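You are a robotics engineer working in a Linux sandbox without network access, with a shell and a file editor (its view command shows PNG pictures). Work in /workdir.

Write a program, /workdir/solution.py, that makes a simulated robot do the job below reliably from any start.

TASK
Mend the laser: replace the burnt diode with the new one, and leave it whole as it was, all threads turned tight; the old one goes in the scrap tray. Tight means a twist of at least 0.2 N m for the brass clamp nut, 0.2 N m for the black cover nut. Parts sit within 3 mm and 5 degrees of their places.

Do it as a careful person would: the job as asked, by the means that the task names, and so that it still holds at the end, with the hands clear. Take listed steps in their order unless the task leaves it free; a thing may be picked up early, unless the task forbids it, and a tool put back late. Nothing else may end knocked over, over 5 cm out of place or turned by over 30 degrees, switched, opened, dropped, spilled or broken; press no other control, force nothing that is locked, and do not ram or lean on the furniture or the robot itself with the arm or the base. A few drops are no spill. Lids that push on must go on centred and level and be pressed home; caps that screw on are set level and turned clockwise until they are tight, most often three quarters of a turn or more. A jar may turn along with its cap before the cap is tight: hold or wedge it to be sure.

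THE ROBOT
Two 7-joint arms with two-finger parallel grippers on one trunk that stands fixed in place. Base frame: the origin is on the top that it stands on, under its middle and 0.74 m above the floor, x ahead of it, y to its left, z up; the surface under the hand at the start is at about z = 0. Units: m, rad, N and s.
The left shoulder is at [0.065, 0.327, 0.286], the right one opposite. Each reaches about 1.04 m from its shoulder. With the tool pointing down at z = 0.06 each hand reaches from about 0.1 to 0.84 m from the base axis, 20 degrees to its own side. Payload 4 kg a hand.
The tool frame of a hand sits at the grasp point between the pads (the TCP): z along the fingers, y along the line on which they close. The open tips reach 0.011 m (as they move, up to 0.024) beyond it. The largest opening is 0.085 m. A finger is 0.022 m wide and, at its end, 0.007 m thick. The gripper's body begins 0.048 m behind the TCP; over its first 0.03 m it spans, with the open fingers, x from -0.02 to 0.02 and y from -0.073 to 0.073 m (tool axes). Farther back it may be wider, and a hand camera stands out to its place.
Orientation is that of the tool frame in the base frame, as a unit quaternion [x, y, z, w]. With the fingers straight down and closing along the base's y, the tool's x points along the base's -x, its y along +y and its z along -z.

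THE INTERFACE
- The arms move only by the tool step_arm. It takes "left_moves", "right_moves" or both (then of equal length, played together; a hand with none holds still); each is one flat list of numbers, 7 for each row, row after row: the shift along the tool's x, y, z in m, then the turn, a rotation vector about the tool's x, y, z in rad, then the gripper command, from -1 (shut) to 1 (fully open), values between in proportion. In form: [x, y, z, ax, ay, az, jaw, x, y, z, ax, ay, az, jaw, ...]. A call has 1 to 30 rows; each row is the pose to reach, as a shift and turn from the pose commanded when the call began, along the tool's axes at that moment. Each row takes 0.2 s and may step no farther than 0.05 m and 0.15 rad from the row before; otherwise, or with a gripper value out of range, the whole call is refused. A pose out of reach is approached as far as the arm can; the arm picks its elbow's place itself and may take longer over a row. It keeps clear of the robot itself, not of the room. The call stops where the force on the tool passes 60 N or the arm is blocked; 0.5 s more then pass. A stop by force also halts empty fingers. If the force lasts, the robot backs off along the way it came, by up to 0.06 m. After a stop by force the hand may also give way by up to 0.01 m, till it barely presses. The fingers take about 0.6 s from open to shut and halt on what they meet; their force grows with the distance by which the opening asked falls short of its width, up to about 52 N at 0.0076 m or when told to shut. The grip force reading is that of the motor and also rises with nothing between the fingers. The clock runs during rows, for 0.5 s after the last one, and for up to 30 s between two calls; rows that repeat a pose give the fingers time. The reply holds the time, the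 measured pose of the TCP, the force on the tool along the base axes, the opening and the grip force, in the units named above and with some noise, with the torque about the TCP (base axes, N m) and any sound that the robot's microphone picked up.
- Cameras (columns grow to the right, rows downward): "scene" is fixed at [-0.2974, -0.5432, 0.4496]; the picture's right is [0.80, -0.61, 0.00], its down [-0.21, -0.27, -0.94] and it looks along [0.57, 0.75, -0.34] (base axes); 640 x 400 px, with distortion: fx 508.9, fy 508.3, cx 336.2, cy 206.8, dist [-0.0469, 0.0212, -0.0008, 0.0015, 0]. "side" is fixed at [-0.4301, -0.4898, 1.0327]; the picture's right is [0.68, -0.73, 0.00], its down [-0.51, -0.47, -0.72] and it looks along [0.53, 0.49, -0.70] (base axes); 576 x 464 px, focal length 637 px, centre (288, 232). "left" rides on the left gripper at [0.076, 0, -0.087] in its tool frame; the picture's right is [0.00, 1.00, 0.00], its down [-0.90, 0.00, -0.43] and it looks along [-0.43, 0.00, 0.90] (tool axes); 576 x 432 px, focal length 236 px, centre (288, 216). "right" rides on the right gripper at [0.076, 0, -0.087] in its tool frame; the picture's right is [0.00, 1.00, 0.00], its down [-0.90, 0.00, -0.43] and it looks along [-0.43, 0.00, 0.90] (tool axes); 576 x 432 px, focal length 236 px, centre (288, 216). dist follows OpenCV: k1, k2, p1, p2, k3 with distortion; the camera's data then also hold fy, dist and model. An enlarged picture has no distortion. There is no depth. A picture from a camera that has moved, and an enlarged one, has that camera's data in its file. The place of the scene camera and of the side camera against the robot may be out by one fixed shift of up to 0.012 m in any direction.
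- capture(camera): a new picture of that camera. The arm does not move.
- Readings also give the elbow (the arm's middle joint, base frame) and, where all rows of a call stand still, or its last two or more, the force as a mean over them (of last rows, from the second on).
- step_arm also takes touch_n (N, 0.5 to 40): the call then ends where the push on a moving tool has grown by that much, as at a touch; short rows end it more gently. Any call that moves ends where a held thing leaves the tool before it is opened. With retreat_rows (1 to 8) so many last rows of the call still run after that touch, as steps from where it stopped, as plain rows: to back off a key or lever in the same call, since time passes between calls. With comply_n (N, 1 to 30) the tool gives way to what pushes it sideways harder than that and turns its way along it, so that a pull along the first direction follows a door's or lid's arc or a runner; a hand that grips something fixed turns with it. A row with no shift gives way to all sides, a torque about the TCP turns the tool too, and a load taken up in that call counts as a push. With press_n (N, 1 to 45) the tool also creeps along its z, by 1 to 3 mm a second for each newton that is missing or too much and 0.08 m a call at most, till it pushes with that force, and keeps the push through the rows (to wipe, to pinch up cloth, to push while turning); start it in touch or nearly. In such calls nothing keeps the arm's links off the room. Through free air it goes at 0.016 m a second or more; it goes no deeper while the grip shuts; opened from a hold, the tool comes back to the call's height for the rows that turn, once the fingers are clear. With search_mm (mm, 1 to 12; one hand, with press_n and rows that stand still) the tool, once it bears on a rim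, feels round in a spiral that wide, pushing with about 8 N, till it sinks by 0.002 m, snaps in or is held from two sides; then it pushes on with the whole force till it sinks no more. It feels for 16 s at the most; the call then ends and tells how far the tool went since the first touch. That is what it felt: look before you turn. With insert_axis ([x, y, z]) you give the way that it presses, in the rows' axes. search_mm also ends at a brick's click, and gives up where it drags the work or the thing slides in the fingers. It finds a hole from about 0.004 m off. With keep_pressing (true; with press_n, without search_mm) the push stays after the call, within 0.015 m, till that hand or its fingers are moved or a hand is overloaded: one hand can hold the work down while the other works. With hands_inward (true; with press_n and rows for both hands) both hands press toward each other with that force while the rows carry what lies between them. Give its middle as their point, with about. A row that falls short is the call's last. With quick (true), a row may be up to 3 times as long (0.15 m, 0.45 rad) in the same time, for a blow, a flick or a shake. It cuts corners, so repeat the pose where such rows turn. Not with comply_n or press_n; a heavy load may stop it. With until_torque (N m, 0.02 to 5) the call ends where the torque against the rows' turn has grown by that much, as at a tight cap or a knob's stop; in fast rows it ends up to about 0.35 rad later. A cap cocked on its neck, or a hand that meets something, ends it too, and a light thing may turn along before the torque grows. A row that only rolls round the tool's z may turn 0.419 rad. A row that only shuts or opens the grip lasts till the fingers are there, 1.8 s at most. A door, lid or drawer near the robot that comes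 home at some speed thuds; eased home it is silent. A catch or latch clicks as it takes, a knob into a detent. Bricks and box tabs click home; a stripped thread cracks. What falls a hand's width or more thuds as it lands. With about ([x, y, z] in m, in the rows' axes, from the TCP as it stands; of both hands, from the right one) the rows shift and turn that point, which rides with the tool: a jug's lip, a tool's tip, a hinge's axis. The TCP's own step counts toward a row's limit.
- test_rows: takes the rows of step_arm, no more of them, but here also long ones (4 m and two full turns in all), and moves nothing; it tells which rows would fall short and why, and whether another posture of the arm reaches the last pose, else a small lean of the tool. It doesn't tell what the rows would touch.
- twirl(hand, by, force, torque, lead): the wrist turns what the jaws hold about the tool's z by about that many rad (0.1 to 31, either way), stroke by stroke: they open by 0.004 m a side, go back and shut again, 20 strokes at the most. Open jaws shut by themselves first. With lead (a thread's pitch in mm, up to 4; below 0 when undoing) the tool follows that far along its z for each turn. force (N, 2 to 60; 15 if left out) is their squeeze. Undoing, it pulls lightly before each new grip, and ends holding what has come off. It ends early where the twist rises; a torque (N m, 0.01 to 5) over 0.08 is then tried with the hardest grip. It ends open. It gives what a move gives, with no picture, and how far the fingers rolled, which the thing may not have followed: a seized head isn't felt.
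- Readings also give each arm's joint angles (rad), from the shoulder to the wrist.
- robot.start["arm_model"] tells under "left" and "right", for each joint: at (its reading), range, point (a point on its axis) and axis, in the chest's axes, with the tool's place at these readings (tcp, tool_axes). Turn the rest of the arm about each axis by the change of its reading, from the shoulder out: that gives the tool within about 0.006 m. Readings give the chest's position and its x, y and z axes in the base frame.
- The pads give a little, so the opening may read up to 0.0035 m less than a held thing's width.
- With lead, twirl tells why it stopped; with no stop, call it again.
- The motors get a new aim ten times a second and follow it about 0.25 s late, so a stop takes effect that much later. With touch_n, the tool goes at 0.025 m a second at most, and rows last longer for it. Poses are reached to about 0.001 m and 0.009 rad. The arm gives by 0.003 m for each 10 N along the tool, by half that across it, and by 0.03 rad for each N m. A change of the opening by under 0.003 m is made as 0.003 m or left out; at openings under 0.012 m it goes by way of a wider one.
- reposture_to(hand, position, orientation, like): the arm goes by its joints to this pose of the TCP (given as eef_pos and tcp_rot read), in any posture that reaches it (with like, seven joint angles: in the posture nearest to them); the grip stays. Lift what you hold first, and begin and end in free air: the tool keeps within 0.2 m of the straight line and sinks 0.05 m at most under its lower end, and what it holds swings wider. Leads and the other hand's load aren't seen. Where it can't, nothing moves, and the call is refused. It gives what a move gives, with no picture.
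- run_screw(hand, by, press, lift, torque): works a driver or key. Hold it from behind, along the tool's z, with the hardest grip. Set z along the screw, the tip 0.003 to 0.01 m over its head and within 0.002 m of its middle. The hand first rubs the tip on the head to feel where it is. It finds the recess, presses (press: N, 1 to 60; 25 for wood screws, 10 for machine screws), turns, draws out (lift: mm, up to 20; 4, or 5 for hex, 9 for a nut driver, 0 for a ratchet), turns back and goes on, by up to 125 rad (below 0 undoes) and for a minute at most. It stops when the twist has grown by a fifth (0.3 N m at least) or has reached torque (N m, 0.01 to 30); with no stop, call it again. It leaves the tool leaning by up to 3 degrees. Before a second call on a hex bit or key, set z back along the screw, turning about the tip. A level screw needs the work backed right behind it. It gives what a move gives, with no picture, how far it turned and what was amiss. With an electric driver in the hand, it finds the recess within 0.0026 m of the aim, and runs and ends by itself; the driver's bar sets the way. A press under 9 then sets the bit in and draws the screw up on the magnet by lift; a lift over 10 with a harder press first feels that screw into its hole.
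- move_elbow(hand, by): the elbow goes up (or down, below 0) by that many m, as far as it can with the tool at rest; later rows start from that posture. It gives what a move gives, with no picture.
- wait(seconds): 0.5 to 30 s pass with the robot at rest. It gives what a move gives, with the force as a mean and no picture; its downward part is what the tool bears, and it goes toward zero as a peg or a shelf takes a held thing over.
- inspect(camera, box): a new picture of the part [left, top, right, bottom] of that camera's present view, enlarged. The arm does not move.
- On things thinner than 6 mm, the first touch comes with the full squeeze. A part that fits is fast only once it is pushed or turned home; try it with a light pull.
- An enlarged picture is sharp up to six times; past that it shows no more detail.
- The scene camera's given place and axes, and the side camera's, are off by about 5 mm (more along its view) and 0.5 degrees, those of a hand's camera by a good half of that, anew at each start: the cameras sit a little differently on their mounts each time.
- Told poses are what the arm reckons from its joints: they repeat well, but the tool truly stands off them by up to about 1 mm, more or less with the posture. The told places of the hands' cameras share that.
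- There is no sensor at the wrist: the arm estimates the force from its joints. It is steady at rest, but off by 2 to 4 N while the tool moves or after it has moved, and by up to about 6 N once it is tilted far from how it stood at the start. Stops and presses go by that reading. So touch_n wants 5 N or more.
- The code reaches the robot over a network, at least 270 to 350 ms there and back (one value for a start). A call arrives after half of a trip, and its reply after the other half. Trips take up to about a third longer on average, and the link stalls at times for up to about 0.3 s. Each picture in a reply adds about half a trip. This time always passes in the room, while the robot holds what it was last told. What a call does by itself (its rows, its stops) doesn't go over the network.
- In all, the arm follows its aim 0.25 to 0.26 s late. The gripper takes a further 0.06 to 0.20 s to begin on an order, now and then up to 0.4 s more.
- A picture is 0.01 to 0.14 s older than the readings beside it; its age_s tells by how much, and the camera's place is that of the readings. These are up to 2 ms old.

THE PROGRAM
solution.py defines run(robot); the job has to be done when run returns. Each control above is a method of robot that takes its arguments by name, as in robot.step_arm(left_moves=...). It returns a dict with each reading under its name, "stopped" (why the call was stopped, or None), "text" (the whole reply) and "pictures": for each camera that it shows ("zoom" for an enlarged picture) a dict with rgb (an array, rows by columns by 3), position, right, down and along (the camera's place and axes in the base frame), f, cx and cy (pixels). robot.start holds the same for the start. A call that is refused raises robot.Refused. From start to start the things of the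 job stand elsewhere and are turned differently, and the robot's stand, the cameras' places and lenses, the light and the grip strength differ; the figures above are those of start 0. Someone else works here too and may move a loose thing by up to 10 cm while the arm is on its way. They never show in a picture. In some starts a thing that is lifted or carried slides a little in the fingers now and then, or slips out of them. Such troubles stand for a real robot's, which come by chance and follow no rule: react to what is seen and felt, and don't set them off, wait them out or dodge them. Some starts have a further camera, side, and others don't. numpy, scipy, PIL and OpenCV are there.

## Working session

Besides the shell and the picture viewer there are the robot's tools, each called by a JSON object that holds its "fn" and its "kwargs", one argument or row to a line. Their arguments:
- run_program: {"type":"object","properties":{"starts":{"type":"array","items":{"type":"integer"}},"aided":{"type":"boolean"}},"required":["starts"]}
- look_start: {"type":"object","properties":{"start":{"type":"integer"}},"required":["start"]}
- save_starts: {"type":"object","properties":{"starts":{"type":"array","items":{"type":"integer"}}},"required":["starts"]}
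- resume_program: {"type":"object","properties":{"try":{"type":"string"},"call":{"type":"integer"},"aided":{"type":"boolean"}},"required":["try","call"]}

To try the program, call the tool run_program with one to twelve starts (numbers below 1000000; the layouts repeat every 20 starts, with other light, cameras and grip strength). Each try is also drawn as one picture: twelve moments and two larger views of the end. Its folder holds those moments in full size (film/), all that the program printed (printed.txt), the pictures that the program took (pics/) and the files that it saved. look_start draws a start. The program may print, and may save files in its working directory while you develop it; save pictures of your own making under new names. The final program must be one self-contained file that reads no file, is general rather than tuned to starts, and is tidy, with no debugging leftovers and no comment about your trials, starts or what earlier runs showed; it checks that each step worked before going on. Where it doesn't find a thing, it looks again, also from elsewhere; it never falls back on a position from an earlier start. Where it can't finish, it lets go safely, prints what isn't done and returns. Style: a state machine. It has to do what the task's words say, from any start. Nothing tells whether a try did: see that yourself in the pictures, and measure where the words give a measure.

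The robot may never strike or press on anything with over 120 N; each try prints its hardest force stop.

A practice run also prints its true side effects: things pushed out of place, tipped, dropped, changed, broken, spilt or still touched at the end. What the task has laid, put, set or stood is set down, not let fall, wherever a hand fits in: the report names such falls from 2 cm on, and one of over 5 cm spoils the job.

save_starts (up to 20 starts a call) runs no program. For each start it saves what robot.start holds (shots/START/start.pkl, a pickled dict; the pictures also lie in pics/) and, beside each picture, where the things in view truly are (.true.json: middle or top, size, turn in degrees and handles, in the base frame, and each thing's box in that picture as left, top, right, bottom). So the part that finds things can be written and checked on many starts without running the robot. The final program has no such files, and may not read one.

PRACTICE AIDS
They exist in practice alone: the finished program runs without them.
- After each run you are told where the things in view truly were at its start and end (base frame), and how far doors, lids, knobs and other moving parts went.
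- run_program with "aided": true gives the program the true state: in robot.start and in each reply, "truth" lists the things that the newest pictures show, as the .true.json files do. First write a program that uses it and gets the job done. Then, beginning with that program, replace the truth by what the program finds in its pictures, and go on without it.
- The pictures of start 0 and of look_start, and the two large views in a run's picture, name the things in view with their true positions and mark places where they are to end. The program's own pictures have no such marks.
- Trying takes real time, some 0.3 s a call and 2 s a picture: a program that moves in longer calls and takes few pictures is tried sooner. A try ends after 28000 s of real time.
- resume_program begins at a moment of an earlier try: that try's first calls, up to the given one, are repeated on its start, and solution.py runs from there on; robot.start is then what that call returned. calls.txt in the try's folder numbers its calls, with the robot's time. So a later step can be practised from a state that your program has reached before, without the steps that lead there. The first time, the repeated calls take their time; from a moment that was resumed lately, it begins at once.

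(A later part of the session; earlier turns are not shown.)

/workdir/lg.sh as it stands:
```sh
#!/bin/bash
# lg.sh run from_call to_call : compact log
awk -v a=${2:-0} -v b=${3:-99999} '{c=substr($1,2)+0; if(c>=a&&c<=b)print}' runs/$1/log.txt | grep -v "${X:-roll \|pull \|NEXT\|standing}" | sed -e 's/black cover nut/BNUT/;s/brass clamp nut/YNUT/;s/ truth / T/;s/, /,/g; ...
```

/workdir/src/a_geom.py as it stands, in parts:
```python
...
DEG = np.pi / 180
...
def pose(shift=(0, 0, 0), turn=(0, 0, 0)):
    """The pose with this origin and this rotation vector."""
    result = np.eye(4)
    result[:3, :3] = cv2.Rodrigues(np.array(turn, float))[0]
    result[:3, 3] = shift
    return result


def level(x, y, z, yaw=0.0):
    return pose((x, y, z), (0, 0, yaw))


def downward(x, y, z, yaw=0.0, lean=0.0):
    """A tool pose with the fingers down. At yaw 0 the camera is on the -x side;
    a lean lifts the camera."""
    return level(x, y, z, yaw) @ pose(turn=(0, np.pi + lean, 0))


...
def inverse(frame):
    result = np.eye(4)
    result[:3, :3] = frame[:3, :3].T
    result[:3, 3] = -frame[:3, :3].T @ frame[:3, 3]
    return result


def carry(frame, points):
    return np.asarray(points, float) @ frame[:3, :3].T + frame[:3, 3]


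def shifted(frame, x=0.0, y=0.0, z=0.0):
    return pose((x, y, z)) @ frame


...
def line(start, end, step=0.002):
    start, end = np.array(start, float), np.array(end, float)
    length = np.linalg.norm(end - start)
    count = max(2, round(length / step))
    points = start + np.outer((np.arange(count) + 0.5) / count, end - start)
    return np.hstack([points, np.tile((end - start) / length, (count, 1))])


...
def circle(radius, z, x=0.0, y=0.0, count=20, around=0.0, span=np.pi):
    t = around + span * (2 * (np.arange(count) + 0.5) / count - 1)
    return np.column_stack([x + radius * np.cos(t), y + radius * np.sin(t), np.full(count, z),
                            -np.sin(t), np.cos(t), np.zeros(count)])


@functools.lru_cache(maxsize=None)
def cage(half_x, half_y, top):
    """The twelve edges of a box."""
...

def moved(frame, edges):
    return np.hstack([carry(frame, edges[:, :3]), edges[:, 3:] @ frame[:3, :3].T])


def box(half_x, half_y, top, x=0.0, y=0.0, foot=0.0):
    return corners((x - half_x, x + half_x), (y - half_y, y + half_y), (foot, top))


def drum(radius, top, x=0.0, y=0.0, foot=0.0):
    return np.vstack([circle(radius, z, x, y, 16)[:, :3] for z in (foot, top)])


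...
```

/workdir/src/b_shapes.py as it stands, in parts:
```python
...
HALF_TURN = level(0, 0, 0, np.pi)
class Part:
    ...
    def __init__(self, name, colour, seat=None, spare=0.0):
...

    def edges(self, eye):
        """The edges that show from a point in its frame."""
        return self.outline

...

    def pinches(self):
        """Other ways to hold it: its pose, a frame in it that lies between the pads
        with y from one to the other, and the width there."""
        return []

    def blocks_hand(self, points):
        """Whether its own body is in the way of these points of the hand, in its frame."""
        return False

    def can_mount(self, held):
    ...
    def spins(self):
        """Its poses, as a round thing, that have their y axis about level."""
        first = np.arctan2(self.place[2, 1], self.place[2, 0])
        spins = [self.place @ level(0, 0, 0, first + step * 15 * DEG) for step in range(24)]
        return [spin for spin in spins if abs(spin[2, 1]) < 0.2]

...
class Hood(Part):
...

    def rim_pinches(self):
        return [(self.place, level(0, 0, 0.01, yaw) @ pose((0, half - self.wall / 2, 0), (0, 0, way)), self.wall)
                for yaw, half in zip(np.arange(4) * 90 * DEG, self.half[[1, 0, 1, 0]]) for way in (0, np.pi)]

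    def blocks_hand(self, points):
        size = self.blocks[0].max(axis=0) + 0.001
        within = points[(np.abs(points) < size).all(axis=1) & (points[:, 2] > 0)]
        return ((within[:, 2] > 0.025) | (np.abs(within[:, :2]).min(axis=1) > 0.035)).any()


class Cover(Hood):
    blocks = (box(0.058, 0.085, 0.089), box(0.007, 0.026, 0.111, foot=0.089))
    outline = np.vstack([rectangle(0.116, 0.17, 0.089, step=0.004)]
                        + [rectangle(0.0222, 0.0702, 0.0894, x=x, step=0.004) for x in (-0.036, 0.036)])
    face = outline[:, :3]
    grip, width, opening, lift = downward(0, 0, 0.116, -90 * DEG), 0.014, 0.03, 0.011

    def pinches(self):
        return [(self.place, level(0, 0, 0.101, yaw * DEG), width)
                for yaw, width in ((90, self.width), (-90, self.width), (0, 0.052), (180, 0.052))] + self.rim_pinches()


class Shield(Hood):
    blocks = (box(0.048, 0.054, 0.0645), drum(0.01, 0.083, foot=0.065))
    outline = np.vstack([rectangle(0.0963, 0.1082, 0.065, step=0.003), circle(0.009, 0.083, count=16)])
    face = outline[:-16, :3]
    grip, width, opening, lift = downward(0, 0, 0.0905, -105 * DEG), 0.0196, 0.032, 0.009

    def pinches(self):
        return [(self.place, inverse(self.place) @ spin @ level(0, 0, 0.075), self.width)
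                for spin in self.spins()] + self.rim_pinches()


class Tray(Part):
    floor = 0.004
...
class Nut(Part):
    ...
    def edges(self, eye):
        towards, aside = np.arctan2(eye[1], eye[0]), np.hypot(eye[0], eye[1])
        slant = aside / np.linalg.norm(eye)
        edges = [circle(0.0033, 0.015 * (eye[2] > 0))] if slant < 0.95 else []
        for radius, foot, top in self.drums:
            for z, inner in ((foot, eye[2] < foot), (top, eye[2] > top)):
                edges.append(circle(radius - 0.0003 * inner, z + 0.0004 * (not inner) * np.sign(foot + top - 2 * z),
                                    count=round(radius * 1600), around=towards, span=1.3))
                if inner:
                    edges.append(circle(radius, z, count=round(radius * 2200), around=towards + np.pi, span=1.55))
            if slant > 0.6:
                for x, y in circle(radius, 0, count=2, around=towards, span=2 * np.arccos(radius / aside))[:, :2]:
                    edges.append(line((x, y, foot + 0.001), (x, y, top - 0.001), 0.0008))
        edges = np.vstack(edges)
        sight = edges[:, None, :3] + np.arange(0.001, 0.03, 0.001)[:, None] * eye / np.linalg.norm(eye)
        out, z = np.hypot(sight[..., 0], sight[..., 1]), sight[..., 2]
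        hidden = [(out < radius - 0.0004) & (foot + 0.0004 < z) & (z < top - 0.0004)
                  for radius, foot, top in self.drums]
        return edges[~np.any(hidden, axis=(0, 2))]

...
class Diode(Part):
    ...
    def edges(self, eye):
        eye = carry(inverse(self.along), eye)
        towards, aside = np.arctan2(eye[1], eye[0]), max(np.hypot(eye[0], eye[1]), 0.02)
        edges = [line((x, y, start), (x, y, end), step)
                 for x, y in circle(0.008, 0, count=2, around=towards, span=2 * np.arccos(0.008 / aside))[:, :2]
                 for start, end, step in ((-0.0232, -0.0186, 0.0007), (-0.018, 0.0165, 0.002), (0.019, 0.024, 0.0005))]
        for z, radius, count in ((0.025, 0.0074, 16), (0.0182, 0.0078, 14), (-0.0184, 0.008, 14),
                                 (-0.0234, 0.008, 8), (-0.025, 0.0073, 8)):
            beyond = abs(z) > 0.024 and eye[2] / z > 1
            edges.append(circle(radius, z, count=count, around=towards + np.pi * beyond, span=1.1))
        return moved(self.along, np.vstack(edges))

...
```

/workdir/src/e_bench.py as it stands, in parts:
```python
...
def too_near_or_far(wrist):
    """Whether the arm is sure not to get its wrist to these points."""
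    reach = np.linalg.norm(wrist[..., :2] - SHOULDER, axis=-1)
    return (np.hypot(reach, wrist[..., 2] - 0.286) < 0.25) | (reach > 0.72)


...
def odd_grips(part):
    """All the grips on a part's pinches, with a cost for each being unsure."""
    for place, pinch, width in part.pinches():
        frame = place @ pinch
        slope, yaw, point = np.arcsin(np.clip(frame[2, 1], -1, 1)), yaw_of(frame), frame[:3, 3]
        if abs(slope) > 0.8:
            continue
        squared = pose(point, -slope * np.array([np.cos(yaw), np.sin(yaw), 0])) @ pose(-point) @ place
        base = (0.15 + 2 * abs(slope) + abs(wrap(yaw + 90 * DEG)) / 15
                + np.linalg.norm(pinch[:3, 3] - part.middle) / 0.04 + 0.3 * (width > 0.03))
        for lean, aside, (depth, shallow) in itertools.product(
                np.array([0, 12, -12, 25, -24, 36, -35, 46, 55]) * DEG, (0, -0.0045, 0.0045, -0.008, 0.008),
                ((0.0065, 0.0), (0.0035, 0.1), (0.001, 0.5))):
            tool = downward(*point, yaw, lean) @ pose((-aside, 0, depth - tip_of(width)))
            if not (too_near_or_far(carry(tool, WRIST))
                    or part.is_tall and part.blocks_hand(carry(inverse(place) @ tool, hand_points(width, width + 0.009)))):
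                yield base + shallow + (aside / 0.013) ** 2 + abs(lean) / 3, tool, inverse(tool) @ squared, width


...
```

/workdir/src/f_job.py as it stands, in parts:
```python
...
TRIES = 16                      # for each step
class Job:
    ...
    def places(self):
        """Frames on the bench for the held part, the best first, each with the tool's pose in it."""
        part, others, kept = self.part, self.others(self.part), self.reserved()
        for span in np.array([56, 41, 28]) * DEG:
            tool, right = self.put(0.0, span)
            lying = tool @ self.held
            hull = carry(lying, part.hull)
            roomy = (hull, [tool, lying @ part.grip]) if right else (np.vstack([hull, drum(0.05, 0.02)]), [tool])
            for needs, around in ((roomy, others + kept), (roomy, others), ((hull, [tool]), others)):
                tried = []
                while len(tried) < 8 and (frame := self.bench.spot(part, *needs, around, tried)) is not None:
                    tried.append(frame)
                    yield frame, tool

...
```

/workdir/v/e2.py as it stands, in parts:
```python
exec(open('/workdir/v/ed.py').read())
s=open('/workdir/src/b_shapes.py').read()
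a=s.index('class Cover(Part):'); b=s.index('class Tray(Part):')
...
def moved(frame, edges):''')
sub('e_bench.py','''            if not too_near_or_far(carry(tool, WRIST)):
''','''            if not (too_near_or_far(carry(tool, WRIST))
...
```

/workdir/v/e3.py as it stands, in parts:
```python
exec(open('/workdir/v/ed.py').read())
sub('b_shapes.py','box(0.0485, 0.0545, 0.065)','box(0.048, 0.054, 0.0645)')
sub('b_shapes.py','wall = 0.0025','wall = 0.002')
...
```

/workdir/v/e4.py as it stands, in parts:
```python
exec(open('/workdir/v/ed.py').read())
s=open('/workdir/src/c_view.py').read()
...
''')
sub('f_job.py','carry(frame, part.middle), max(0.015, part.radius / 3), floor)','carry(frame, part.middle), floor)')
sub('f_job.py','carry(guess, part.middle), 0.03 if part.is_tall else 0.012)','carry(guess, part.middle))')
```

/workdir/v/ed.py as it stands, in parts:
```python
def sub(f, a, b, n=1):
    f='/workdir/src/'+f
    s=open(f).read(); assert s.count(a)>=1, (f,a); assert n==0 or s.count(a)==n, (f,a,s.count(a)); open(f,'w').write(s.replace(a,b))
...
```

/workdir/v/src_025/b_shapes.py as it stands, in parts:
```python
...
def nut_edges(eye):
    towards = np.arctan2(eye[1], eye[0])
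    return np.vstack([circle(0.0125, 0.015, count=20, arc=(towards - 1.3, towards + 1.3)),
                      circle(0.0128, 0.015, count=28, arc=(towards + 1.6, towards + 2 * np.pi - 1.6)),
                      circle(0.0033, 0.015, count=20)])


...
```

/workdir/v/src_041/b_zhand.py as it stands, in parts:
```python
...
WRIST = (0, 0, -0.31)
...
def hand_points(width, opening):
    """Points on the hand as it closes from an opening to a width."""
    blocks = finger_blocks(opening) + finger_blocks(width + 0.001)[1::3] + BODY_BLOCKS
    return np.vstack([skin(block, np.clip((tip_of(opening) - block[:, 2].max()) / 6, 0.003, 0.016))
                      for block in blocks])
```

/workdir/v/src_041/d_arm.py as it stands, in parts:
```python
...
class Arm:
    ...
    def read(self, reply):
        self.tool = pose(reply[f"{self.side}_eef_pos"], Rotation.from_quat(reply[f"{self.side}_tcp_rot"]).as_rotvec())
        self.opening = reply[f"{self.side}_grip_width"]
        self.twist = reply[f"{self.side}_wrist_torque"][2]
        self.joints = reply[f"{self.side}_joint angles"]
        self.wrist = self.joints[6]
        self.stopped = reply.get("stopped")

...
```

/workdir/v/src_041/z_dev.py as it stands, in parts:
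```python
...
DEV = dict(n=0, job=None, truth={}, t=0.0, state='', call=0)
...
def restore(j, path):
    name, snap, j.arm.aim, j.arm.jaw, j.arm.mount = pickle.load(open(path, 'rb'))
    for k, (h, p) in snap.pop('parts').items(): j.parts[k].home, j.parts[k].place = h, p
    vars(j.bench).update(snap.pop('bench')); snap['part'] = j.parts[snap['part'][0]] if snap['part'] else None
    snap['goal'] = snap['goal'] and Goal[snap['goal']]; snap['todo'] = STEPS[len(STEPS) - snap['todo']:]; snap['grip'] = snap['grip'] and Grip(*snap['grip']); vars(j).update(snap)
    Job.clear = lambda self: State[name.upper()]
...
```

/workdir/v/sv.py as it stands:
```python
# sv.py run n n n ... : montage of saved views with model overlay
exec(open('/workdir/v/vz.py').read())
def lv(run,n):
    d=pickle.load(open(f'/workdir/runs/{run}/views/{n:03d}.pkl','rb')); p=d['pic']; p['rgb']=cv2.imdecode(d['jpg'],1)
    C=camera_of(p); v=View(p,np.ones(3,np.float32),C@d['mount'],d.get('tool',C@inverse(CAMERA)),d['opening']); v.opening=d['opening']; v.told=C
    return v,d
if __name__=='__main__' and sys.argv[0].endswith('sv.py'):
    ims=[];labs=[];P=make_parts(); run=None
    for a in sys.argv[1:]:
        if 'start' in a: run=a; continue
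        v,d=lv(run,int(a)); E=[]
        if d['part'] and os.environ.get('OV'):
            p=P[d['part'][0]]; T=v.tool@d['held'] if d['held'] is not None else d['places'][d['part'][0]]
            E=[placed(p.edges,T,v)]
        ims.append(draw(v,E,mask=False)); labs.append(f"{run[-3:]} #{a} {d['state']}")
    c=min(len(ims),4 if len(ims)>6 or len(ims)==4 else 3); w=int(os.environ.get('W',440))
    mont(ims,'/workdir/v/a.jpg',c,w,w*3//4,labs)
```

```bash
cd /workdir; R=$(ls runs | tail -1); echo $R; ./lg.sh $R | grep -v "locate#\[[0-9]*\] .* None" | head -90
```

```text
042_start410
[0 0] FIND heat shield (263.6,69.4,225.3|y-103.8 t179.8) w 0.0
[8 475]   locate#[3] heat shield (204.1,-91.2,1.7|y66.9 t18.6) up [-0.31 -0.09  0.95] mid [205.8 -78.1  41.1] max 0.72 1.7s 
[14 490]   locate#[7,8] heat shield None [205.8106 -78.0576  41.0712] max 0.8 3.8s 
[14 490]   locate#[5] heat shield (195.4,-97.8,78.7|y64.2 t154.5) up [-0.43  0.06 -0.9 ] mid [201.  -80.8  41.2] max 0.78 1.7s 
[20 504]   locate#[9,10] heat shield None [200.9726 -80.7899  41.2233] max 0.82 4.3s 
[28 514]   locate#[13] heat shield (384.0,175.9,81.0|y-7.1 t154.9) up [-0.42 -0.   -0.91] mid [401.5 173.7  43.4] max 0.96 1.8s 
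[34 530]   locate#[17,18] heat shield (384.1,175.6,79.7|y-7.1 t155.0) up [-0.42 -0.   -0.91] mid [401.5 173.4  42.1] max 0.89 4.3s T[0.401,0.174,0.042] -97.0 155
[34 530] GRASP heat shield (401.6,174.0,176.6|y79.9 t179.8) w 0.0
[35 530]   grip (398.6,227.2,88.1|y172.9 t168.0) lean -12 w 0.002 o 0.0110 mountable False put 2.77 1.6s
[40 550]   see#19 heat shield (384.6,176.4,80.6|y-7.2 t154.9)  [0.94] T[0.401,0.174,0.042] -97.0 155
[44 556] LIFT heat shield (398.4,227.4,88.1|y173.3 t167.9) w 0.0027
[45 559] PARK heat shield (398.2,227.5,128.6|y173.3 t168.0) w 0.0027
[50 574]   held#20 heat shield change(-0.1,-0.3,-0.1|y-0.3 t1.1) vs nominal(49.9,-19.9,80.9|y75.3 t142.4) [0.96] w 0.0031
[57 582]   sink 0.3 lateral [-0.4  0.4] [-1.7,-0.7,4.6] 
[59 586]   set_down (185.0,-420.0,0.0|y-90.0 t0.0) True sure False tool (131.9,-493.0,80.8|y-90.1 t127.3) place (184.6,-460.9,49.1|y90.1 t89.6) q [-2.136,1.698,-1.602,1.9
[59 586] FIND heat shield (131.9,-493.0,80.8|y-90.1 t127.3) w 0.0109
[66 591]   locate#[22] heat shield (179.6,-399.9,40.1|y90.1 t88.8) up [1.   0.09 0.02] mid [ 179.7 -441.4   41. ] max 0.78 2.0s T[0.184,-0.419,0.049] 0.0 90
[72 604]   locate#[26,27] heat shield (184.4,-396.1,49.2|y90.5 t90.0) up [ 1. -0. -0.] mid [ 184.8 -437.6   49.2] max 0.96 5.1s T[0.184,-0.419,0.049] 0.0 90
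[72 604] GRASP heat shield (180.1,-441.0,169.5|y-9.8 t179.7) w 0.0109
[73 604]   grip (185.2,-488.2,61.2|y-89.5 t125.0) lean 55 w 0.0196 o 0.0286 mountable False put 0.18 0.4s
[77 620]   see#28 heat shield (184.6,-396.8,48.7|y-89.9 t89.4)  [1.0] T[0.184,-0.419,0.049] 0.0 90
[85 631] PRINT grasp: the heat shield is not in the fingers
[87 635] FIND heat shield (184.4,-488.3,165.2|y-90.0 t125.1) w 0.0
[94 638]   locate#[30] heat shield (185.0,-396.7,49.1|y90.3 t90.1) up [ 1. -0. -0.] mid [ 185.2 -438.2   49. ] max 0.91 1.9s T[0.184,-0.419,0.049] 0.0 90
[100 651]   locate#[34,35] heat shield (184.4,-396.3,49.2|y90.3 t90.1) up [ 1.  0. -0.] mid [ 184.7 -437.8   49.1] max 0.92 4.4s T[0.184,-0.419,0.049] 0.0 90
[100 651] GRASP heat shield (185.1,-438.4,172.1|y-10.0 t179.7) w 0.0
[101 651]   grip (184.8,-485.3,61.0|y90.2 t145.0) lean -35 w 0.0196 o 0.0286 mountable False put 0.28 0.4s
[106 672]   see#36 heat shield (184.5,-396.9,49.1|y-89.7 t90.2)  [0.86] T[0.184,-0.419,0.049] 0.0 90
[110 678] PRINT grasp: the heat shield is not in the fingers
[112 683] FIND heat shield (184.8,-485.9,164.9|y90.2 t145.2) w 0.0
[120 691]   locate#[38] heat shield (183.9,-399.3,43.8|y-90.4 t88.8) up [-1.   -0.04  0.02] mid [ 183.7 -440.8   44.6] max 0.76 2.1s T[0.184,-0.419,0.049] 0.0 90
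[127 710]   locate#[42,43] heat shield (184.2,-396.4,49.2|y90.4 t90.2) up [ 1.  0. -0.] mid [ 184.5 -437.9   49.1] max 0.93 4.5s T[0.184,-0.419,0.049] 0.0 90
[127 710] GRASP heat shield (183.9,-440.1,170.1|y-9.8 t179.6) w 0.0
[128 710]     test row 4,5,6,7 (row 4: joint 4 at its end (1 is at the shoulder); short by 0.004 m and 0.401 rad; another posture of the arm reaches the last
[129 710]     test row 4,5,6,7 (row 4: joint 4 at its end (1 is at the shoulder); short by 0.004 m and 0.454 rad; another posture of the arm reaches the last
[130 710]   grip (184.8,-491.4,63.5|y90.3 t145.0) lean -35 w 0.0196 o 0.0286 mountable False put 0.28 0.7s
[134 727]   see#44 heat shield (184.5,-397.1,49.2|y-89.6 t90.1)  [0.87] T[0.184,-0.419,0.049] 0.0 90
[139 735] PRINT grasp: the heat shield is not in the fingers
[141 739] FIND heat shield (184.2,-491.3,164.8|y90.4 t145.1) w 0.0
[149 747]   locate#[46] heat shield (184.6,-397.0,49.1|y-89.7 t90.1) up [-1.  0. -0.] mid [ 184.9 -438.5   49. ] max 0.91 1.8s T[0.184,-0.419,0.049] 0.0 90
[156 766]   locate#[50,51] heat shield (184.1,-396.7,48.4|y90.2 t90.1) up [ 1.  0. -0.] mid [ 184.3 -438.2   48.3] max 0.93 4.4s T[0.184,-0.419,0.049] 0.0 90
[156 766] GRASP heat shield (185.3,-438.9,171.8|y-10.2 t179.8) w 0.0
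[157 766]   grip (184.5,-489.0,54.8|y-89.8 t125.0) lean 55 w 0.0196 o 0.0286 mountable False put 0.18 0.4s
[161 786]   see#52 heat shield (184.3,-396.4,48.6|y-89.9 t89.5)  [0.97] T[0.184,-0.419,0.049] 0.0 90
[165 792] PRINT grasp: the heat shield is not in the fingers
[167 796] FIND heat shield (184.5,-489.0,165.6|y-89.6 t125.2) w 0.0
[168 796]     test row 3 (row 3: the arm would meet the robot's body; short by 0.038 m and 0.105 rad; another posture of the arm reaches the last pose)
[175 802]   locate#[54] heat shield (184.3,-399.5,38.0|y44.6 t87.5) up [0.04 1.   0.04] mid [ 184.5 -440.9   39.8] max 0.86 1.7s T[0.184,-0.419,0.049] 0.0 90
[181 814]   locate#[58,59] heat shield (183.9,-396.3,47.6|y90.5 t89.6) up [1.   0.   0.01] mid [ 184.3 -437.8   47.9] max 0.86 4.3s T[0.184,-0.419,0.049] 0.0 90
[181 814] GRASP heat shield (184.6,-440.6,170.8|y79.8 t179.8) w 0.0
[182 814]     test row 2,3,4,5 (row 2: joint 3,4 at its end (1 is at the shoulder); short by 0.005 m and 0.367 rad; another posture of the arm reaches the l
[183 814]     test row 2,3,4,5 (row 2: joint 3,4 at its end (1 is at the shoulder); short by 0.006 m and 0.367 rad; another posture of the arm reaches the l
[184 814]   grip (184.6,-479.7,66.0|y90.3 t168.0) lean -12 w 0.0196 o 0.0286 mountable False put 1.18 0.6s
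[188 827]   see#60 heat shield (184.5,-396.5,49.0|y-89.8 t89.8)  [0.84] T[0.184,-0.419,0.049] 0.0 90
[192 834] PRINT grasp: the heat shield is not in the fingers
[194 838] FIND heat shield (185.1,-480.1,165.7|y90.1 t168.3) w 0.0
[204 856]   locate#[62] heat shield (185.2,-396.6,49.2|y-89.7 t90.2) up [-1.  0. -0.] mid [ 185.4 -438.1   49.1] max 0.9 1.6s T[0.184,-0.419,0.049] 0.0 90
[208 863]     test row 3 (row 3: the arm would meet the robot's body; short by 0.0 m and 0.401 rad; another posture of the arm reaches the last pose)
[211 868]   locate#[66,67] heat shield (184.8,-396.4,49.0|y-89.7 t90.2) up [-1.  0. -0.] mid [ 184.9 -437.9   48.9] max 0.99 4.4s T[0.184,-0.419,0.049] 0.0 90
[211 868] GRASP heat shield (185.6,-438.4,172.5|y170.0 t179.6) w 0.0
[212 868]   grip (185.2,-485.6,60.5|y-89.7 t144.0) lean 36 w 0.0196 o 0.0286 mountable False put 0.94 0.4s
[216 884]   see#68 heat shield (183.8,-396.1,49.1|y-89.5 t89.9)  [0.86] T[0.184,-0.419,0.049] 0.0 90
[223 894] PRINT grasp: the heat shield is not in the fingers
[225 898] FIND heat shield (184.6,-485.7,165.2|y-90.0 t144.0) w 0.0
[232 901]   locate#[70] heat shield (184.6,-396.8,49.3|y-89.7 t90.2) up [-1.    0.01 -0.  ] mid [ 184.9 -438.3   49.1] max 0.9 1.7s T[0.184,-0.419,0.049] 0.0 90
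[239 919]   locate#[74,75] heat shield (183.4,-396.4,49.1|y-89.2 t89.9) up [-1. -0.  0.] mid [ 184.  -437.9   49.2] max 0.94 4.5s T[0.184,-0.419,0.049] 0.0 90
[239 919] GRASP heat shield (185.3,-438.8,172.9|y-9.8 t179.8) w 0.0
[240 919]   grip (184.7,-495.1,56.2|y-89.2 t125.0) lean 55 w 0.0196 o 0.0286 mountable False put 0.18 0.5s
[244 940]   see#76 heat shield (184.5,-396.1,48.8|y-89.8 t89.6)  [0.88] T[0.184,-0.419,0.049] 0.0 90
[248 946] PRINT grasp: the heat shield is not in the fingers
[250 951] FIND heat shield (184.9,-495.1,165.5|y-89.5 t125.1) w 0.0
[251 951]     test row 3 (row 3: the arm would meet the robot's body; short by 0.032 m and 0.087 rad; another posture of the arm reaches the last pose)
[258 956]   locate#[78] heat shield (184.5,-399.5,37.9|y47.5 t87.5) up [0.05 1.   0.04] mid [ 184.7 -440.9   39.7] max 0.86 1.8s T[0.184,-0.419,0.049] 0.0 90
[264 969]   locate#[82,83] heat shield (184.4,-396.7,49.4|y90.4 t89.7) up [ 1. -0.  0.] mid [ 184.7 -438.2   49.6] max 0.9 4.3s T[0.184,-0.419,0.049] 0.0 90
[264 969] GRASP heat shield (184.9,-440.8,171.3|y80.5 t180.0) w 0.0
[265 969]   grip (185.1,-485.4,69.2|y90.4 t156.0) lean -24 w 0.0196 o 0.0286 mountable False put 0.70 0.4s
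[269 981]   see#84 heat shield (185.0,-396.8,49.8|y-90.3 t90.4)  [0.78] T[0.184,-0.419,0.049] 0.0 90
[273 987] PRINT grasp: the heat shield is not in the fingers
[275 991] FIND heat shield (185.6,-485.2,164.9|y90.7 t156.1) w 0.0
[286 1011]   locate#[86] heat shield (184.9,-396.5,49.2|y-89.7 t90.2) up [-1.  0. -0.] mid [ 185.2 -438.    49.1] max 0.91 1.9s T[0.184,-0.419,0.049] 0.0 90
[290 1018]     test row 3 (row 3: the arm would meet the robot's body; short by 0.0 m and 0.419 rad; another posture of the arm reaches the last pose)
[293 1023]   locate#[90,91] heat shield (184.9,-396.3,49.0|y90.3 t90.3) up [ 1.   -0.   -0.01] mid [ 185.1 -437.8   48.8] max 1.0 4.4s T[0.184,-0.419,0.049] 0.0 90
[293 1023] GRASP heat shield (184.9,-438.0,172.9|y170.1 t179.7) w 0.0
[294 1023]   grip (185.4,-491.6,62.8|y-89.7 t144.0) lean 36 w 0.0196 o 0.0286 mountable False put 0.95 0.5s
[298 1039]   see#92 heat shield (184.0,-396.3,49.0|y-89.6 t89.9)  [0.78] T[0.184,-0.419,0.049] 0.0 90
[305 1048] PRINT grasp: the heat shield is not in the fingers
[307 1053] FIND heat shield (184.5,-491.3,164.7|y-90.1 t143.9) w 0.0
[317 1065]   locate#[94] heat shield (185.0,-396.6,48.9|y90.3 t90.2) up [ 1. -0. -0.] mid [ 185.2 -438.1   48.8] max 0.9 1.7s T[0.184,-0.419,0.049] 0.0 90
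[321 1072]     test row 3 (row 3: the arm would meet the robot's body; short by 0.0 m and 0.401 rad; another posture of the arm reaches the last pose)
[324 1078]   locate#[98,99] heat shield (184.9,-396.5,48.8|y-89.7 t90.3) up [-1.  0. -0.] mid [ 185.1 -438.    48.6] max 1.0 4.0s T[0.184,-0.419,0.049] 0.0 90
```

```bash
cd /workdir; OV=1 python3 v/sv.py 042_start410 20 21 22 26 27 28 34 35
```

```text
(no output)
```

View /workdir/v/a.jpg

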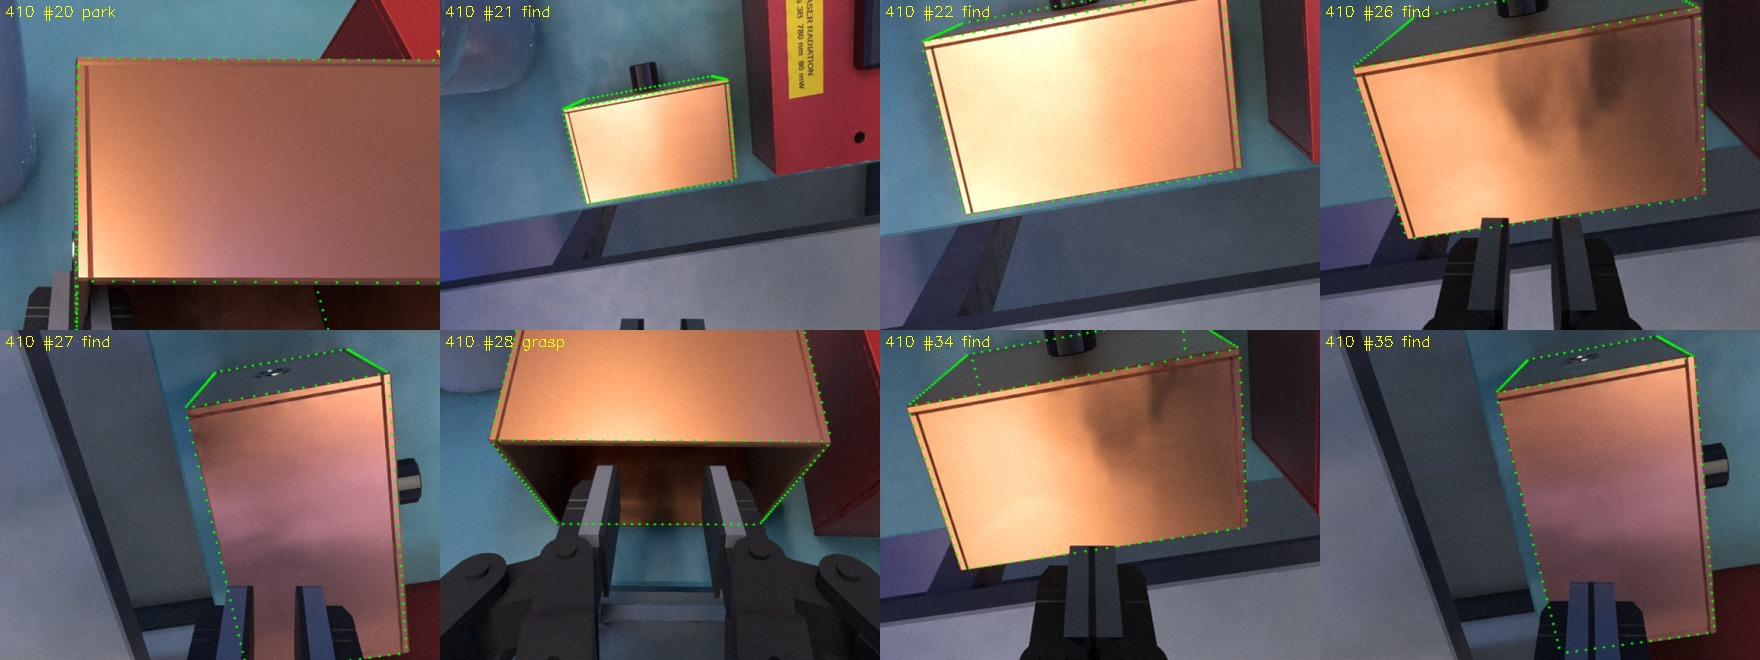

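```bash
cd /workdir; cat > v/e5.py <<'E'
exec(open('/workdir/v/ed.py').read())
s=open('/workdir/src/b_shapes.py').read()
a=s.index('    def edges(self, eye):\n        size = self.blocks[0]'); b=s.index('    def rim_pinches')
s=s[:a]+'''    def __init__(self, *args):
        super().__init__(*args)
        self.size = self.blocks[0].max(axis=0)
        self.outer, self.inner = (cage(box(*self.size - inset), 0.004) for inset in (0, self.wall))

    def edges(self, eye):
        def behind(edges, z):
            """Which of them have the box's cross-section at that height between them and the eye."""
            share = (z - edges[:, 2]) / (eye[2] - edges[:, 2])
            crossing = edges[:, :2] + share[:, None] * (eye[:2] - edges[:, :2])
            return (0 < share) & (share < 1) & (np.abs(crossing) < self.size[:2] - self.wall).all(axis=1)

        if eye[2] > self.size[2] + 0.4 * np.linalg.norm(eye[:2]):
            return self.outline
        handle = self.handle_edges(eye)
        return np.vstack([facing(self.outer, eye), self.inner[behind(self.inner, 0.0)],
                          handle[~behind(handle, self.size[2])]])

'''+s[b:]
open('/workdir/src/b_shapes.py','w').write(s)
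sub('b_shapes.py','''        size = self.blocks[0].max(axis=0) + 0.001
        within = points[(np.abs(points) < size).all(axis=1) & (points[:, 2] > 0)]''','''        within = points[(np.abs(points) < self.size + 0.001).all(axis=1) & (points[:, 2] > 0)]''')
sub('b_shapes.py','''downward(0, 0, 0.116, -90 * DEG), 0.014, 0.03, 0.011

''','''downward(0, 0, 0.116, -90 * DEG), 0.014, 0.03, 0.011
    handle = cage(blocks[1], 0.002)

    def handle_edges(self, eye):
        return facing(self.handle, eye)

''')
sub('b_shapes.py','''0.0196, 0.032, 0.009

''','''0.0196, 0.032, 0.009

    def handle_edges(self, eye):
        beyond = np.arctan2(eye[1], eye[0]) + np.pi * (eye[2] > 0.083)
        return np.vstack([circle(0.0097, 0.083, around=beyond, span=1.2)]
                         + [line((x, y, 0.067), (x, y, 0.082), 0.0008) for x, y in flanks(0.0098, eye)])

''')
sub('b_shapes.py','''                for x, y in circle(radius, 0, count=2, around=towards, span=2 * np.arccos(radius / aside))[:, :2]:
''','''                for x, y in flanks(radius, eye):
''')
sub('b_shapes.py','''        towards, aside = np.arctan2(eye[1], eye[0]), np.hypot(eye[0], eye[1])
        slant = aside / np.linalg.norm(eye)
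''','''        towards, slant = np.arctan2(eye[1], eye[0]), np.hypot(eye[0], eye[1]) / np.linalg.norm(eye)
''')
sub('b_shapes.py','''        towards, aside = np.arctan2(eye[1], eye[0]), max(np.hypot(eye[0], eye[1]), 0.02)
        edges = [line((x, y, start), (x, y, end), step)
                 for x, y in circle(0.008, 0, count=2, around=towards, span=2 * np.arccos(0.008 / aside))[:, :2]
''','''        towards = np.arctan2(eye[1], eye[0])
        edges = [line((x, y, start), (x, y, end), step) for x, y in flanks(0.008, eye)
''')
s=open('/workdir/src/a_geom.py').read()
a=s.index('@functools.lru_cache(maxsize=None)\ndef cage'); b=s.index('def moved(')
s=s[:a]+'''def flanks(radius, eye):
    """Where a cylinder round the z axis has its outline, as seen from a point."""
    span = 2 * np.arccos(radius / max(np.hypot(eye[0], eye[1]), 0.02))
    return circle(radius, 0, count=2, around=np.arctan2(eye[1], eye[0]), span=span)[:, :2]


def cage(block, step):
    """The twelve edges of a box."""
    return np.vstack([line(a, b, step) for a, b in itertools.combinations(block, 2) if np.count_nonzero(a - b) == 1])


def facing(edges, eye):
    """Those edges of a box that show from a point."""
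    points = edges[:, :3]
    nearer = points + 0.001 * (eye - points)
    return edges[((nearer < points.min(axis=0)) | (nearer > points.max(axis=0))).any(axis=1)]


'''+s[b:]
open('/workdir/src/a_geom.py','w').write(s)
E
python3 v/e5.py; ./build.sh dev; time OMP_NUM_THREADS=1 python3 v/t32.py 2 '042*' | cut -c1-150
```

```text
2004 solution.pymultiprocessing.pool.RemoteTraceback: 
"""
Traceback (most recent call last):
  File "/workdir/v/t32.py", line 17, in work
    f=locate(p,vs,around,0.03 if len(vs)==1 else max(0.015,p.radius/3),-1 if len(vs)==1 else 0)
TypeError: locate() takes from 3 to 4 positional arguments but 5 were given
"""

The above exception was the direct cause of the following exception:

Traceback (most recent call last):
  File "/workdir/v/t32.py", line 26, in <module>
    with Pool(os.cpu_count()) as pool: R=pool.map(work,jobs[:400])
                                         ~~~~~~~~^^^^^^^^^^^^^^^^^
TypeError: locate() takes from 3 to 4 positional arguments but 5 were given

real	0m0.486s
user	0m0.462s
sys	0m0.082s
```

```bash
cd /workdir; sed -i 's/f=locate(p,vs,around,0.03 if len(vs)==1 else max(0.015,p.radius\/3),/f=locate(p,vs,around,/' v/t32.py; time OMP_NUM_THREADS=1 python3 v/t32.py 2 '042*' | cut -c1-150
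```

```text
Counter({'good': 15, 'none': 2})
good 042_start410 [17, 18] old True d0 0.001 d 0.0008 tilt 155 low 0.000 share 0.83
good 042_start410 [26, 27] old True d0 0.019 d 0.0008 tilt 90 low 0.001 share 0.92
good 042_start410 [34, 35] old True d0 0.019 d 0.0007 tilt 90 low 0.001 share 0.89
good 042_start410 [42, 43] old True d0 0.019 d 0.0007 tilt 90 low 0.001 share 0.92
good 042_start410 [50, 51] old True d0 0.019 d 0.0010 tilt 90 low 0.000 share 0.88
good 042_start410 [58, 59] old True d0 0.019 d 0.0008 tilt 90 low 0.001 share 0.86
good 042_start410 [66, 67] old True d0 0.019 d 0.0010 tilt 90 low 0.000 share 0.88
good 042_start410 [74, 75] old True d0 0.019 d 0.0008 tilt 90 low -0.000 share 0.80
good 042_start410 [82, 83] old True d0 0.019 d 0.0009 tilt 90 low 0.001 share 0.86
good 042_start410 [90, 91] old True d0 0.019 d 0.0010 tilt 90 low 0.000 share 0.89
good 042_start410 [98, 99] old True d0 0.019 d 0.0012 tilt 90 low 0.000 share 0.89
good 042_start410 [106, 107] old True d0 0.019 d 0.0009 tilt 90 low 0.000 share 0.82
good 042_start410 [114, 115] old True d0 0.019 d 0.0010 tilt 90 low 0.000 share 0.91
good 042_start410 [122, 123] old True d0 0.001 d 0.0009 tilt 90 low 0.001 share 0.89
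good 042_start410 [129, 130] old True d0 0.019 d 0.0010 tilt 90 low 0.000 share 0.88
real	0m40.368s
user	1m13.454s
sys	0m1.741s
```

```bash
cd /workdir; head -2 runs/042_start410/calls.txt; grep -n " 58[4-7]\.[0-9] s" runs/042_start410/calls.txt; ls runs/042_start410/states | head -8; cat > devcfg.py <<'E'
restore(j, '/workdir/runs/042_start410/states/0059find.pkl')
DEV['stop_at']='next'; TRIES=7
E
```

```text
1 3.9 s step_arm
2 4.9 s step_arm
305:305 584.2 s step_arm
306:306 585.8 s step_arm
307:307 586.2 s test_rows
0000find.pkl
0034grasp.pkl
0044lift.pkl
0045park.pkl
0059find.pkl
0072grasp.pkl
0087find.pkl
0100grasp.pkl
```

{"fn": "resume_program", "kwargs": {
  "try": "042_start410",
  "call": 306,
  "aided": true
}}

```text
start 410: the program ran to its end; ended at 791 s after 110 calls; force stops 0; side effects: none; picture: runs/043_start410/film.png
truly, at the start (base frame, m): diode middle [0.378, -0.024, 0.008], turned -179.0 degrees; red laser cover middle [0.26, 0.12, 0.07], turned -90.0 degrees; black cover nut middle [0.26, 0.188, 0.11], turned -90.0 degrees; black cover nut middle [0.26, 0.052, 0.11], turned -90.0 degrees; scrap tray top [0.195, -0.09, 0.004], turned -26.0 degrees; laser leaflet middle [0.536, 0.112, 0.133], turned -87.0 degrees; diode keeper middle [0.35, -0.115, 0.01], turned -90.0 degrees; scrap tray middle [0.195, -0.09, 0.013], turned 154.0 degrees
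truly, at the end (base frame, m): diode middle [0.378, -0.024, 0.008], turned -179.0 degrees; green clamp bar middle [0.252, 0.136, 0.054], turned -90.0 degrees; copper heat shield middle [0.184, -0.419, 0.049], turned 0.0 degrees; red laser cover middle [0.325, -0.379, 0.056], turned -90.0 degrees; brass clamp nut middle [0.249, 0.136, 0.066], turned -90.0 degrees; black cover nut middle [0.445, -0.3, 0.008], turned -45.0 degrees; black cover nut middle [0.394, -0.252, 0.008], turned -45.0 degrees; burnt diode middle [0.278, 0.136, 0.042], turned -90.0 degrees; scrap tray top [0.195, -0.09, 0.004], turned -26.0 degrees
grasp: stopped in row 3 (right hand): the force on the tool changed by as much as was asked; the commanded pose now lies on the row's line, as far along as the tool got
grasp: stopped in row 3 (right hand): the force on the tool changed by as much as was asked; the commanded pose now lies on the row's line, as far along as the tool got
grasp: stopped in row 3 (right hand): the force on the tool changed by as much as was asked; the commanded pose now lies on the row's line, as far along as the tool got
grasp: stopped in row 3 (right hand): the force on the tool changed by as much as was asked; the commanded pose now lies on the row's line, as far along as the tool got
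grasp: stopped in row 3 (right hand): the force on the tool changed by as much as was asked; the commanded pose now lies on the row's line, as far along as the tool got
not done: take off the heat shield
not done: take off the brass clamp nut
not done: take off the clamp bar
not done: scrap the burnt diode
not done: put on the new diode
not done: put on the clamp bar
not done: put on the brass clamp nut
not done: put on the heat shield
not done: put on the red cover
not done: put on the black cover nut
not done: put on the black cover nut
time 790.9 calls 110 pics 35 cpu 48
```

```bash
cd /workdir; R=$(ls runs | tail -1); echo $R; ./lg.sh $R | grep -v "locate#\[[0-9]*\] .* None" | head -60
```

```text
043_start410
[0 0] FIND heat shield (131.7,-493.2,81.0|y-90.1 t127.3) w 0.0109
[7 591]   locate#[2] heat shield (185.8,-399.2,41.3|y-89.6 t87.6) up [-1.    0.07  0.04] mid [ 186.  -440.6   43. ] max 0.69 1.8s T[0.184,-0.419,0.049] 0.0 90
[13 604]   locate#[6,7] heat shield (184.9,-460.8,48.9|y90.1 t89.8) up [-1. -0.  0.] mid [ 184.8 -419.3   49. ] max 0.89 4.7s T[0.184,-0.419,0.049] 0.0 90
[13 604] GRASP heat shield (185.9,-440.5,171.2|y-10.2 t179.7) w 0.0109
[14 604]     test row 5,6,7,8,9,10,11 (row 5: joint 4 at its end (1 is at the shoulder); short by 0.007 m and 0.384 rad; another posture of the arm reach
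[15 604]   grip (131.9,-465.6,59.2|y-89.9 t125.0) lean 55 w 0.002 o 0.0110 mountable False put 2.78 0.5s
[19 621]     stop row 3 the force on the tool changed by as much as was asked; [0.1322,-0.4651,0.1199] w 0.0109 [-3.0,0.2,4.1] [-0.16,-0.32,0.07]
[19 621] PRINT grasp: stopped in row 3 (right hand): the force on the tool changed by as much as was asked; the commanded pose now lies on the row's line,as far along as 
[21 624] FIND heat shield (132.4,-465.0,165.0|y-89.8 t125.2) w 0.0109
[28 629]   locate#[9] heat shield (185.4,-399.1,41.5|y90.4 t87.6) up [ 1.   -0.07  0.04] mid [ 185.6 -440.6   43.2] max 0.69 1.8s T[0.184,-0.419,0.049] 0.0 90
[34 641]   locate#[13,14] heat shield (184.8,-460.5,49.0|y90.1 t89.8) up [-1. -0.  0.] mid [ 184.7 -419.    49.1] max 0.94 4.6s T[0.184,-0.419,0.049] 0.0 90
[34 641] GRASP heat shield (185.3,-440.7,170.8|y-9.8 t179.7) w 0.0109
[35 641]     test row 5,6,7,8,9,10,11 (row 5: joint 4 at its end (1 is at the shoulder); short by 0.007 m and 0.367 rad; another posture of the arm reach
[36 641]   grip (131.8,-467.7,58.8|y-89.9 t144.0) lean 36 w 0.002 o 0.0110 mountable False put 2.68 0.5s
[39 657]     stop row 3 the force on the tool changed by as much as was asked; [0.1321,-0.468,0.1219] w 0.0109 [-1.4,-0.5,2.8] [-0.19,-0.07,0.35]
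[39 657] PRINT grasp: stopped in row 3 (right hand): the force on the tool changed by as much as was asked; the commanded pose now lies on the row's line,as far along as 
[41 660] FIND heat shield (131.6,-467.6,165.2|y-90.1 t144.1) w 0.0109
[48 664]   locate#[16] heat shield (185.9,-398.9,41.3|y-89.6 t87.9) up [-1.    0.07  0.04] mid [ 186.1 -440.3   42.9] max 0.69 1.8s T[0.184,-0.419,0.049] 0.0 90
[54 677]   locate#[20,21] heat shield (184.5,-460.9,48.5|y90.0 t89.9) up [-1.  0.  0.] mid [ 184.6 -419.4   48.6] max 0.86 4.4s T[0.184,-0.419,0.049] 0.0 90
[54 677] GRASP heat shield (186.2,-440.2,169.8|y-9.8 t179.6) w 0.0109
[55 677]     test row 5,6,7,8,9,10,11 (row 5: joint 4 at its end (1 is at the shoulder); short by 0.007 m and 0.384 rad; another posture of the arm reach
[56 677]   grip (237.5,-470.6,56.7|y-90.0 t125.0) lean 55 w 0.002 o 0.0110 mountable False put 2.78 0.5s
[59 692]     stop row 3 the force on the tool changed by as much as was asked; [0.2373,-0.47,0.1199] w 0.0109 [-1.7,0.0,5.3] [-0.31,-0.21,0.16]
[59 692] PRINT grasp: stopped in row 3 (right hand): the force on the tool changed by as much as was asked; the commanded pose now lies on the row's line,as far along as 
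[61 695] FIND heat shield (237.4,-470.0,164.8|y-90.1 t125.1) w 0.0109
[68 698]   locate#[23] heat shield (184.2,-398.7,43.5|y-89.8 t87.9) up [-1.    0.01  0.04] mid [ 184.4 -440.2   45. ] max 0.76 1.7s T[0.184,-0.419,0.049] 0.0 90
[74 710]   locate#[27,28] heat shield (184.7,-460.8,48.8|y90.1 t89.9) up [-1. -0.  0.] mid [ 184.7 -419.3   48.9] max 0.91 4.5s T[0.184,-0.419,0.049] 0.0 90
[74 710] GRASP heat shield (184.5,-440.5,169.8|y-9.6 t179.6) w 0.0109
[75 710]     test row 5,6,7,8,9,10,11 (row 5: joint 4 at its end (1 is at the shoulder); short by 0.007 m and 0.384 rad; another posture of the arm reach
[76 710]   grip (131.7,-467.7,58.9|y90.1 t145.0) lean -35 w 0.002 o 0.0110 mountable False put 2.68 0.6s
[81 733]     stop row 3 the force on the tool changed by as much as was asked; [0.1323,-0.4679,0.1221] w 0.0109 [-0.2,-1.5,3.2] [0.12,0.01,0.33]
[81 733] PRINT grasp: stopped in row 3 (right hand): the force on the tool changed by as much as was asked; the commanded pose now lies on the row's line,as far along as 
[83 736] FIND heat shield (131.8,-467.9,164.9|y90.1 t145.3) w 0.0109
[91 746]   locate#[32] heat shield (186.1,-399.1,43.3|y-89.7 t87.9) up [-1.    0.01  0.04] mid [ 186.3 -440.5   44.8] max 0.8 1.8s T[0.184,-0.419,0.049] 0.0 90
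[98 767]   locate#[34,35] heat shield (184.4,-461.2,48.4|y90.0 t90.0) up [-1.  0.  0.] mid [ 184.4 -419.7   48.5] max 0.94 4.4s T[0.184,-0.419,0.049] 0.0 90
[98 767] GRASP heat shield (186.5,-441.2,168.8|y-9.9 t179.9) w 0.0109
[99 767]     test row 4,5 (row 4: joint 4 at its end (1 is at the shoulder); short by 0.013 m and 0.332 rad; another posture of the arm reaches the last pose)
[100 767]     test row 5,6,8,9,10,11,12,13 (row 5: joint 4 at its end (1 is at the shoulder); short by 0.005 m and 0.279 rad; another posture of the arm 
[101 767]     test row 5,6,8,9,10,11,12,13 (row 5: joint 4 at its end (1 is at the shoulder); short by 0.005 m and 0.279 rad; another posture of the arm 
[102 767]     test row 5,6,8,9,10,11,12,13 (row 5: joint 4 at its end (1 is at the shoulder); short by 0.005 m and 0.279 rad; another posture of the arm 
[103 767]   grip (131.4,-468.0,58.6|y90.0 t145.0) lean -35 w 0.002 o 0.0110 mountable False put 2.68 0.9s
[107 786]     stop row 3 the force on the tool changed by as much as was asked; [0.1316,-0.4679,0.122] w 0.0109 [-2.6,-1.6,3.2] [0.07,-0.17,0.3]
[107 786] PRINT grasp: stopped in row 3 (right hand): the force on the tool changed by as much as was asked; the commanded pose now lies on the row's line,as far along as
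[110 791] PRINT not done: take off the heat shield
[110 791] PRINT not done: take off the YNUT
[110 791] PRINT not done: take off the clamp bar
[110 791] PRINT not done: scrap the burnt diode
[110 791] PRINT not done: put on the new diode
[110 791] PRINT not done: put on the clamp bar
[110 791] PRINT not done: put on the YNUT
[110 791] PRINT not done: put on the heat shield
[110 791] PRINT not done: put on the red cover
[110 791] PRINT not done: put on the BNUT
[110 791] PRINT not done: put on the BNUT
[110 791] PRINT time 790.9 calls 110 pics 35 cpu 48
```

```bash
cd /workdir; cat > v/e6.py <<'E'
exec(open('/workdir/v/ed.py').read())
sub('b_shapes.py','''    def rim_pinches(self):
        return [(self.place, level(0, 0, 0.01, yaw) @ pose((0, half - self.wall / 2, 0), (0, 0, way)), self.wall)
                for yaw, half in zip(np.arange(4) * 90 * DEG, self.half[[1, 0, 1, 0]]) for way in (0, np.pi)]
''','''    def pinches(self):
        """By its handle, or by a wall if that is underneath."""
        if self.place[2, 2] > -0.5:
            return self.handle_pinches()
        return [(self.place, level(0, 0, 0.01, yaw) @ level(0, half - self.wall / 2, 0, way), self.wall)
                for yaw, half in zip(np.arange(4) * 90 * DEG, self.half[[1, 0, 1, 0]]) for way in (0, np.pi)]
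''')
sub('b_shapes.py','''    def pinches(self):
        return [(self.place, level(0, 0, 0.101, yaw * DEG), width)
                for yaw, width in ((90, self.width), (-90, self.width), (0, 0.052), (180, 0.052))] + self.rim_pinches()
''','''    def handle_pinches(self):
        return [(self.place, level(0, 0, 0.101, yaw * DEG), width)
                for yaw, width in ((90, self.width), (-90, self.width), (0, 0.052), (180, 0.052))]
''')
sub('b_shapes.py','''    def pinches(self):
        return [(self.place, inverse(self.place) @ spin @ level(0, 0, 0.075), self.width)
                for spin in self.spins()] + self.rim_pinches()
''','''    def handle_pinches(self):
        return [(self.place, inverse(self.place) @ spin @ level(0, 0, 0.075), self.width) for spin in self.spins()]
''')
sub('f_job.py','''            roomy = (hull, [tool, lying @ part.grip]) if right else (np.vstack([hull, drum(0.05, 0.02)]), [tool])
''','''            if right or part.is_tall:
                roomy = hull, [tool, lying @ part.grip if right else HALF_TURN @ shifted(tool, y=-tool[1, 3])]
            else:
                roomy = np.vstack([hull, drum(0.05, 0.02)]), [tool]
''')
sub('e_bench.py','''            if not (too_near_or_far(carry(tool, WRIST))
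                    or part.is_tall and part.blocks_hand(carry(inverse(place) @ tool, hand_points(width, width + 0.009)))):
''','''            if not too_near_or_far(carry(tool, WRIST)) and part.admits(inverse(place) @ tool, width):
''')
sub('b_shapes.py','''    def blocks_hand(self, points):
        """Whether its own body is in the way of these points of the hand, in its frame."""
        return False
''','''    def admits(self, tool, width):
        """Whether its own body leaves room for the hand at a pose in its frame."""
        return True
''')
sub('b_shapes.py','''    def blocks_hand(self, points):
        within = points[(np.abs(points) < self.size + 0.001).all(axis=1) & (points[:, 2] > 0)]
        return ((within[:, 2] > 0.025) | (np.abs(within[:, :2]).min(axis=1) > 0.035)).any()
''','''    def admits(self, tool, width):
        points = carry(tool, hand_points(width, width + 0.009))
        within = points[(np.abs(points) < self.size + 0.001).all(axis=1) & (points[:, 2] > 0)]
        return ((within[:, 2] < 0.025) & (np.abs(within[:, :2]).min(axis=1) < 0.035)).all()
''')
E
python3 v/e6.py; ./build.sh dev;  cat > devcfg.py <<'E'
restore(j, '/workdir/runs/042_start410/states/0045park.pkl')
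DEV['stop_at']='next'; TRIES=7
E
sed -n 291,293p runs/042_start410/calls.txt
```

```text
2009 solution.py
291 556.5 s step_arm
292 559.4 s step_arm
293 560.5 s test_rows
```

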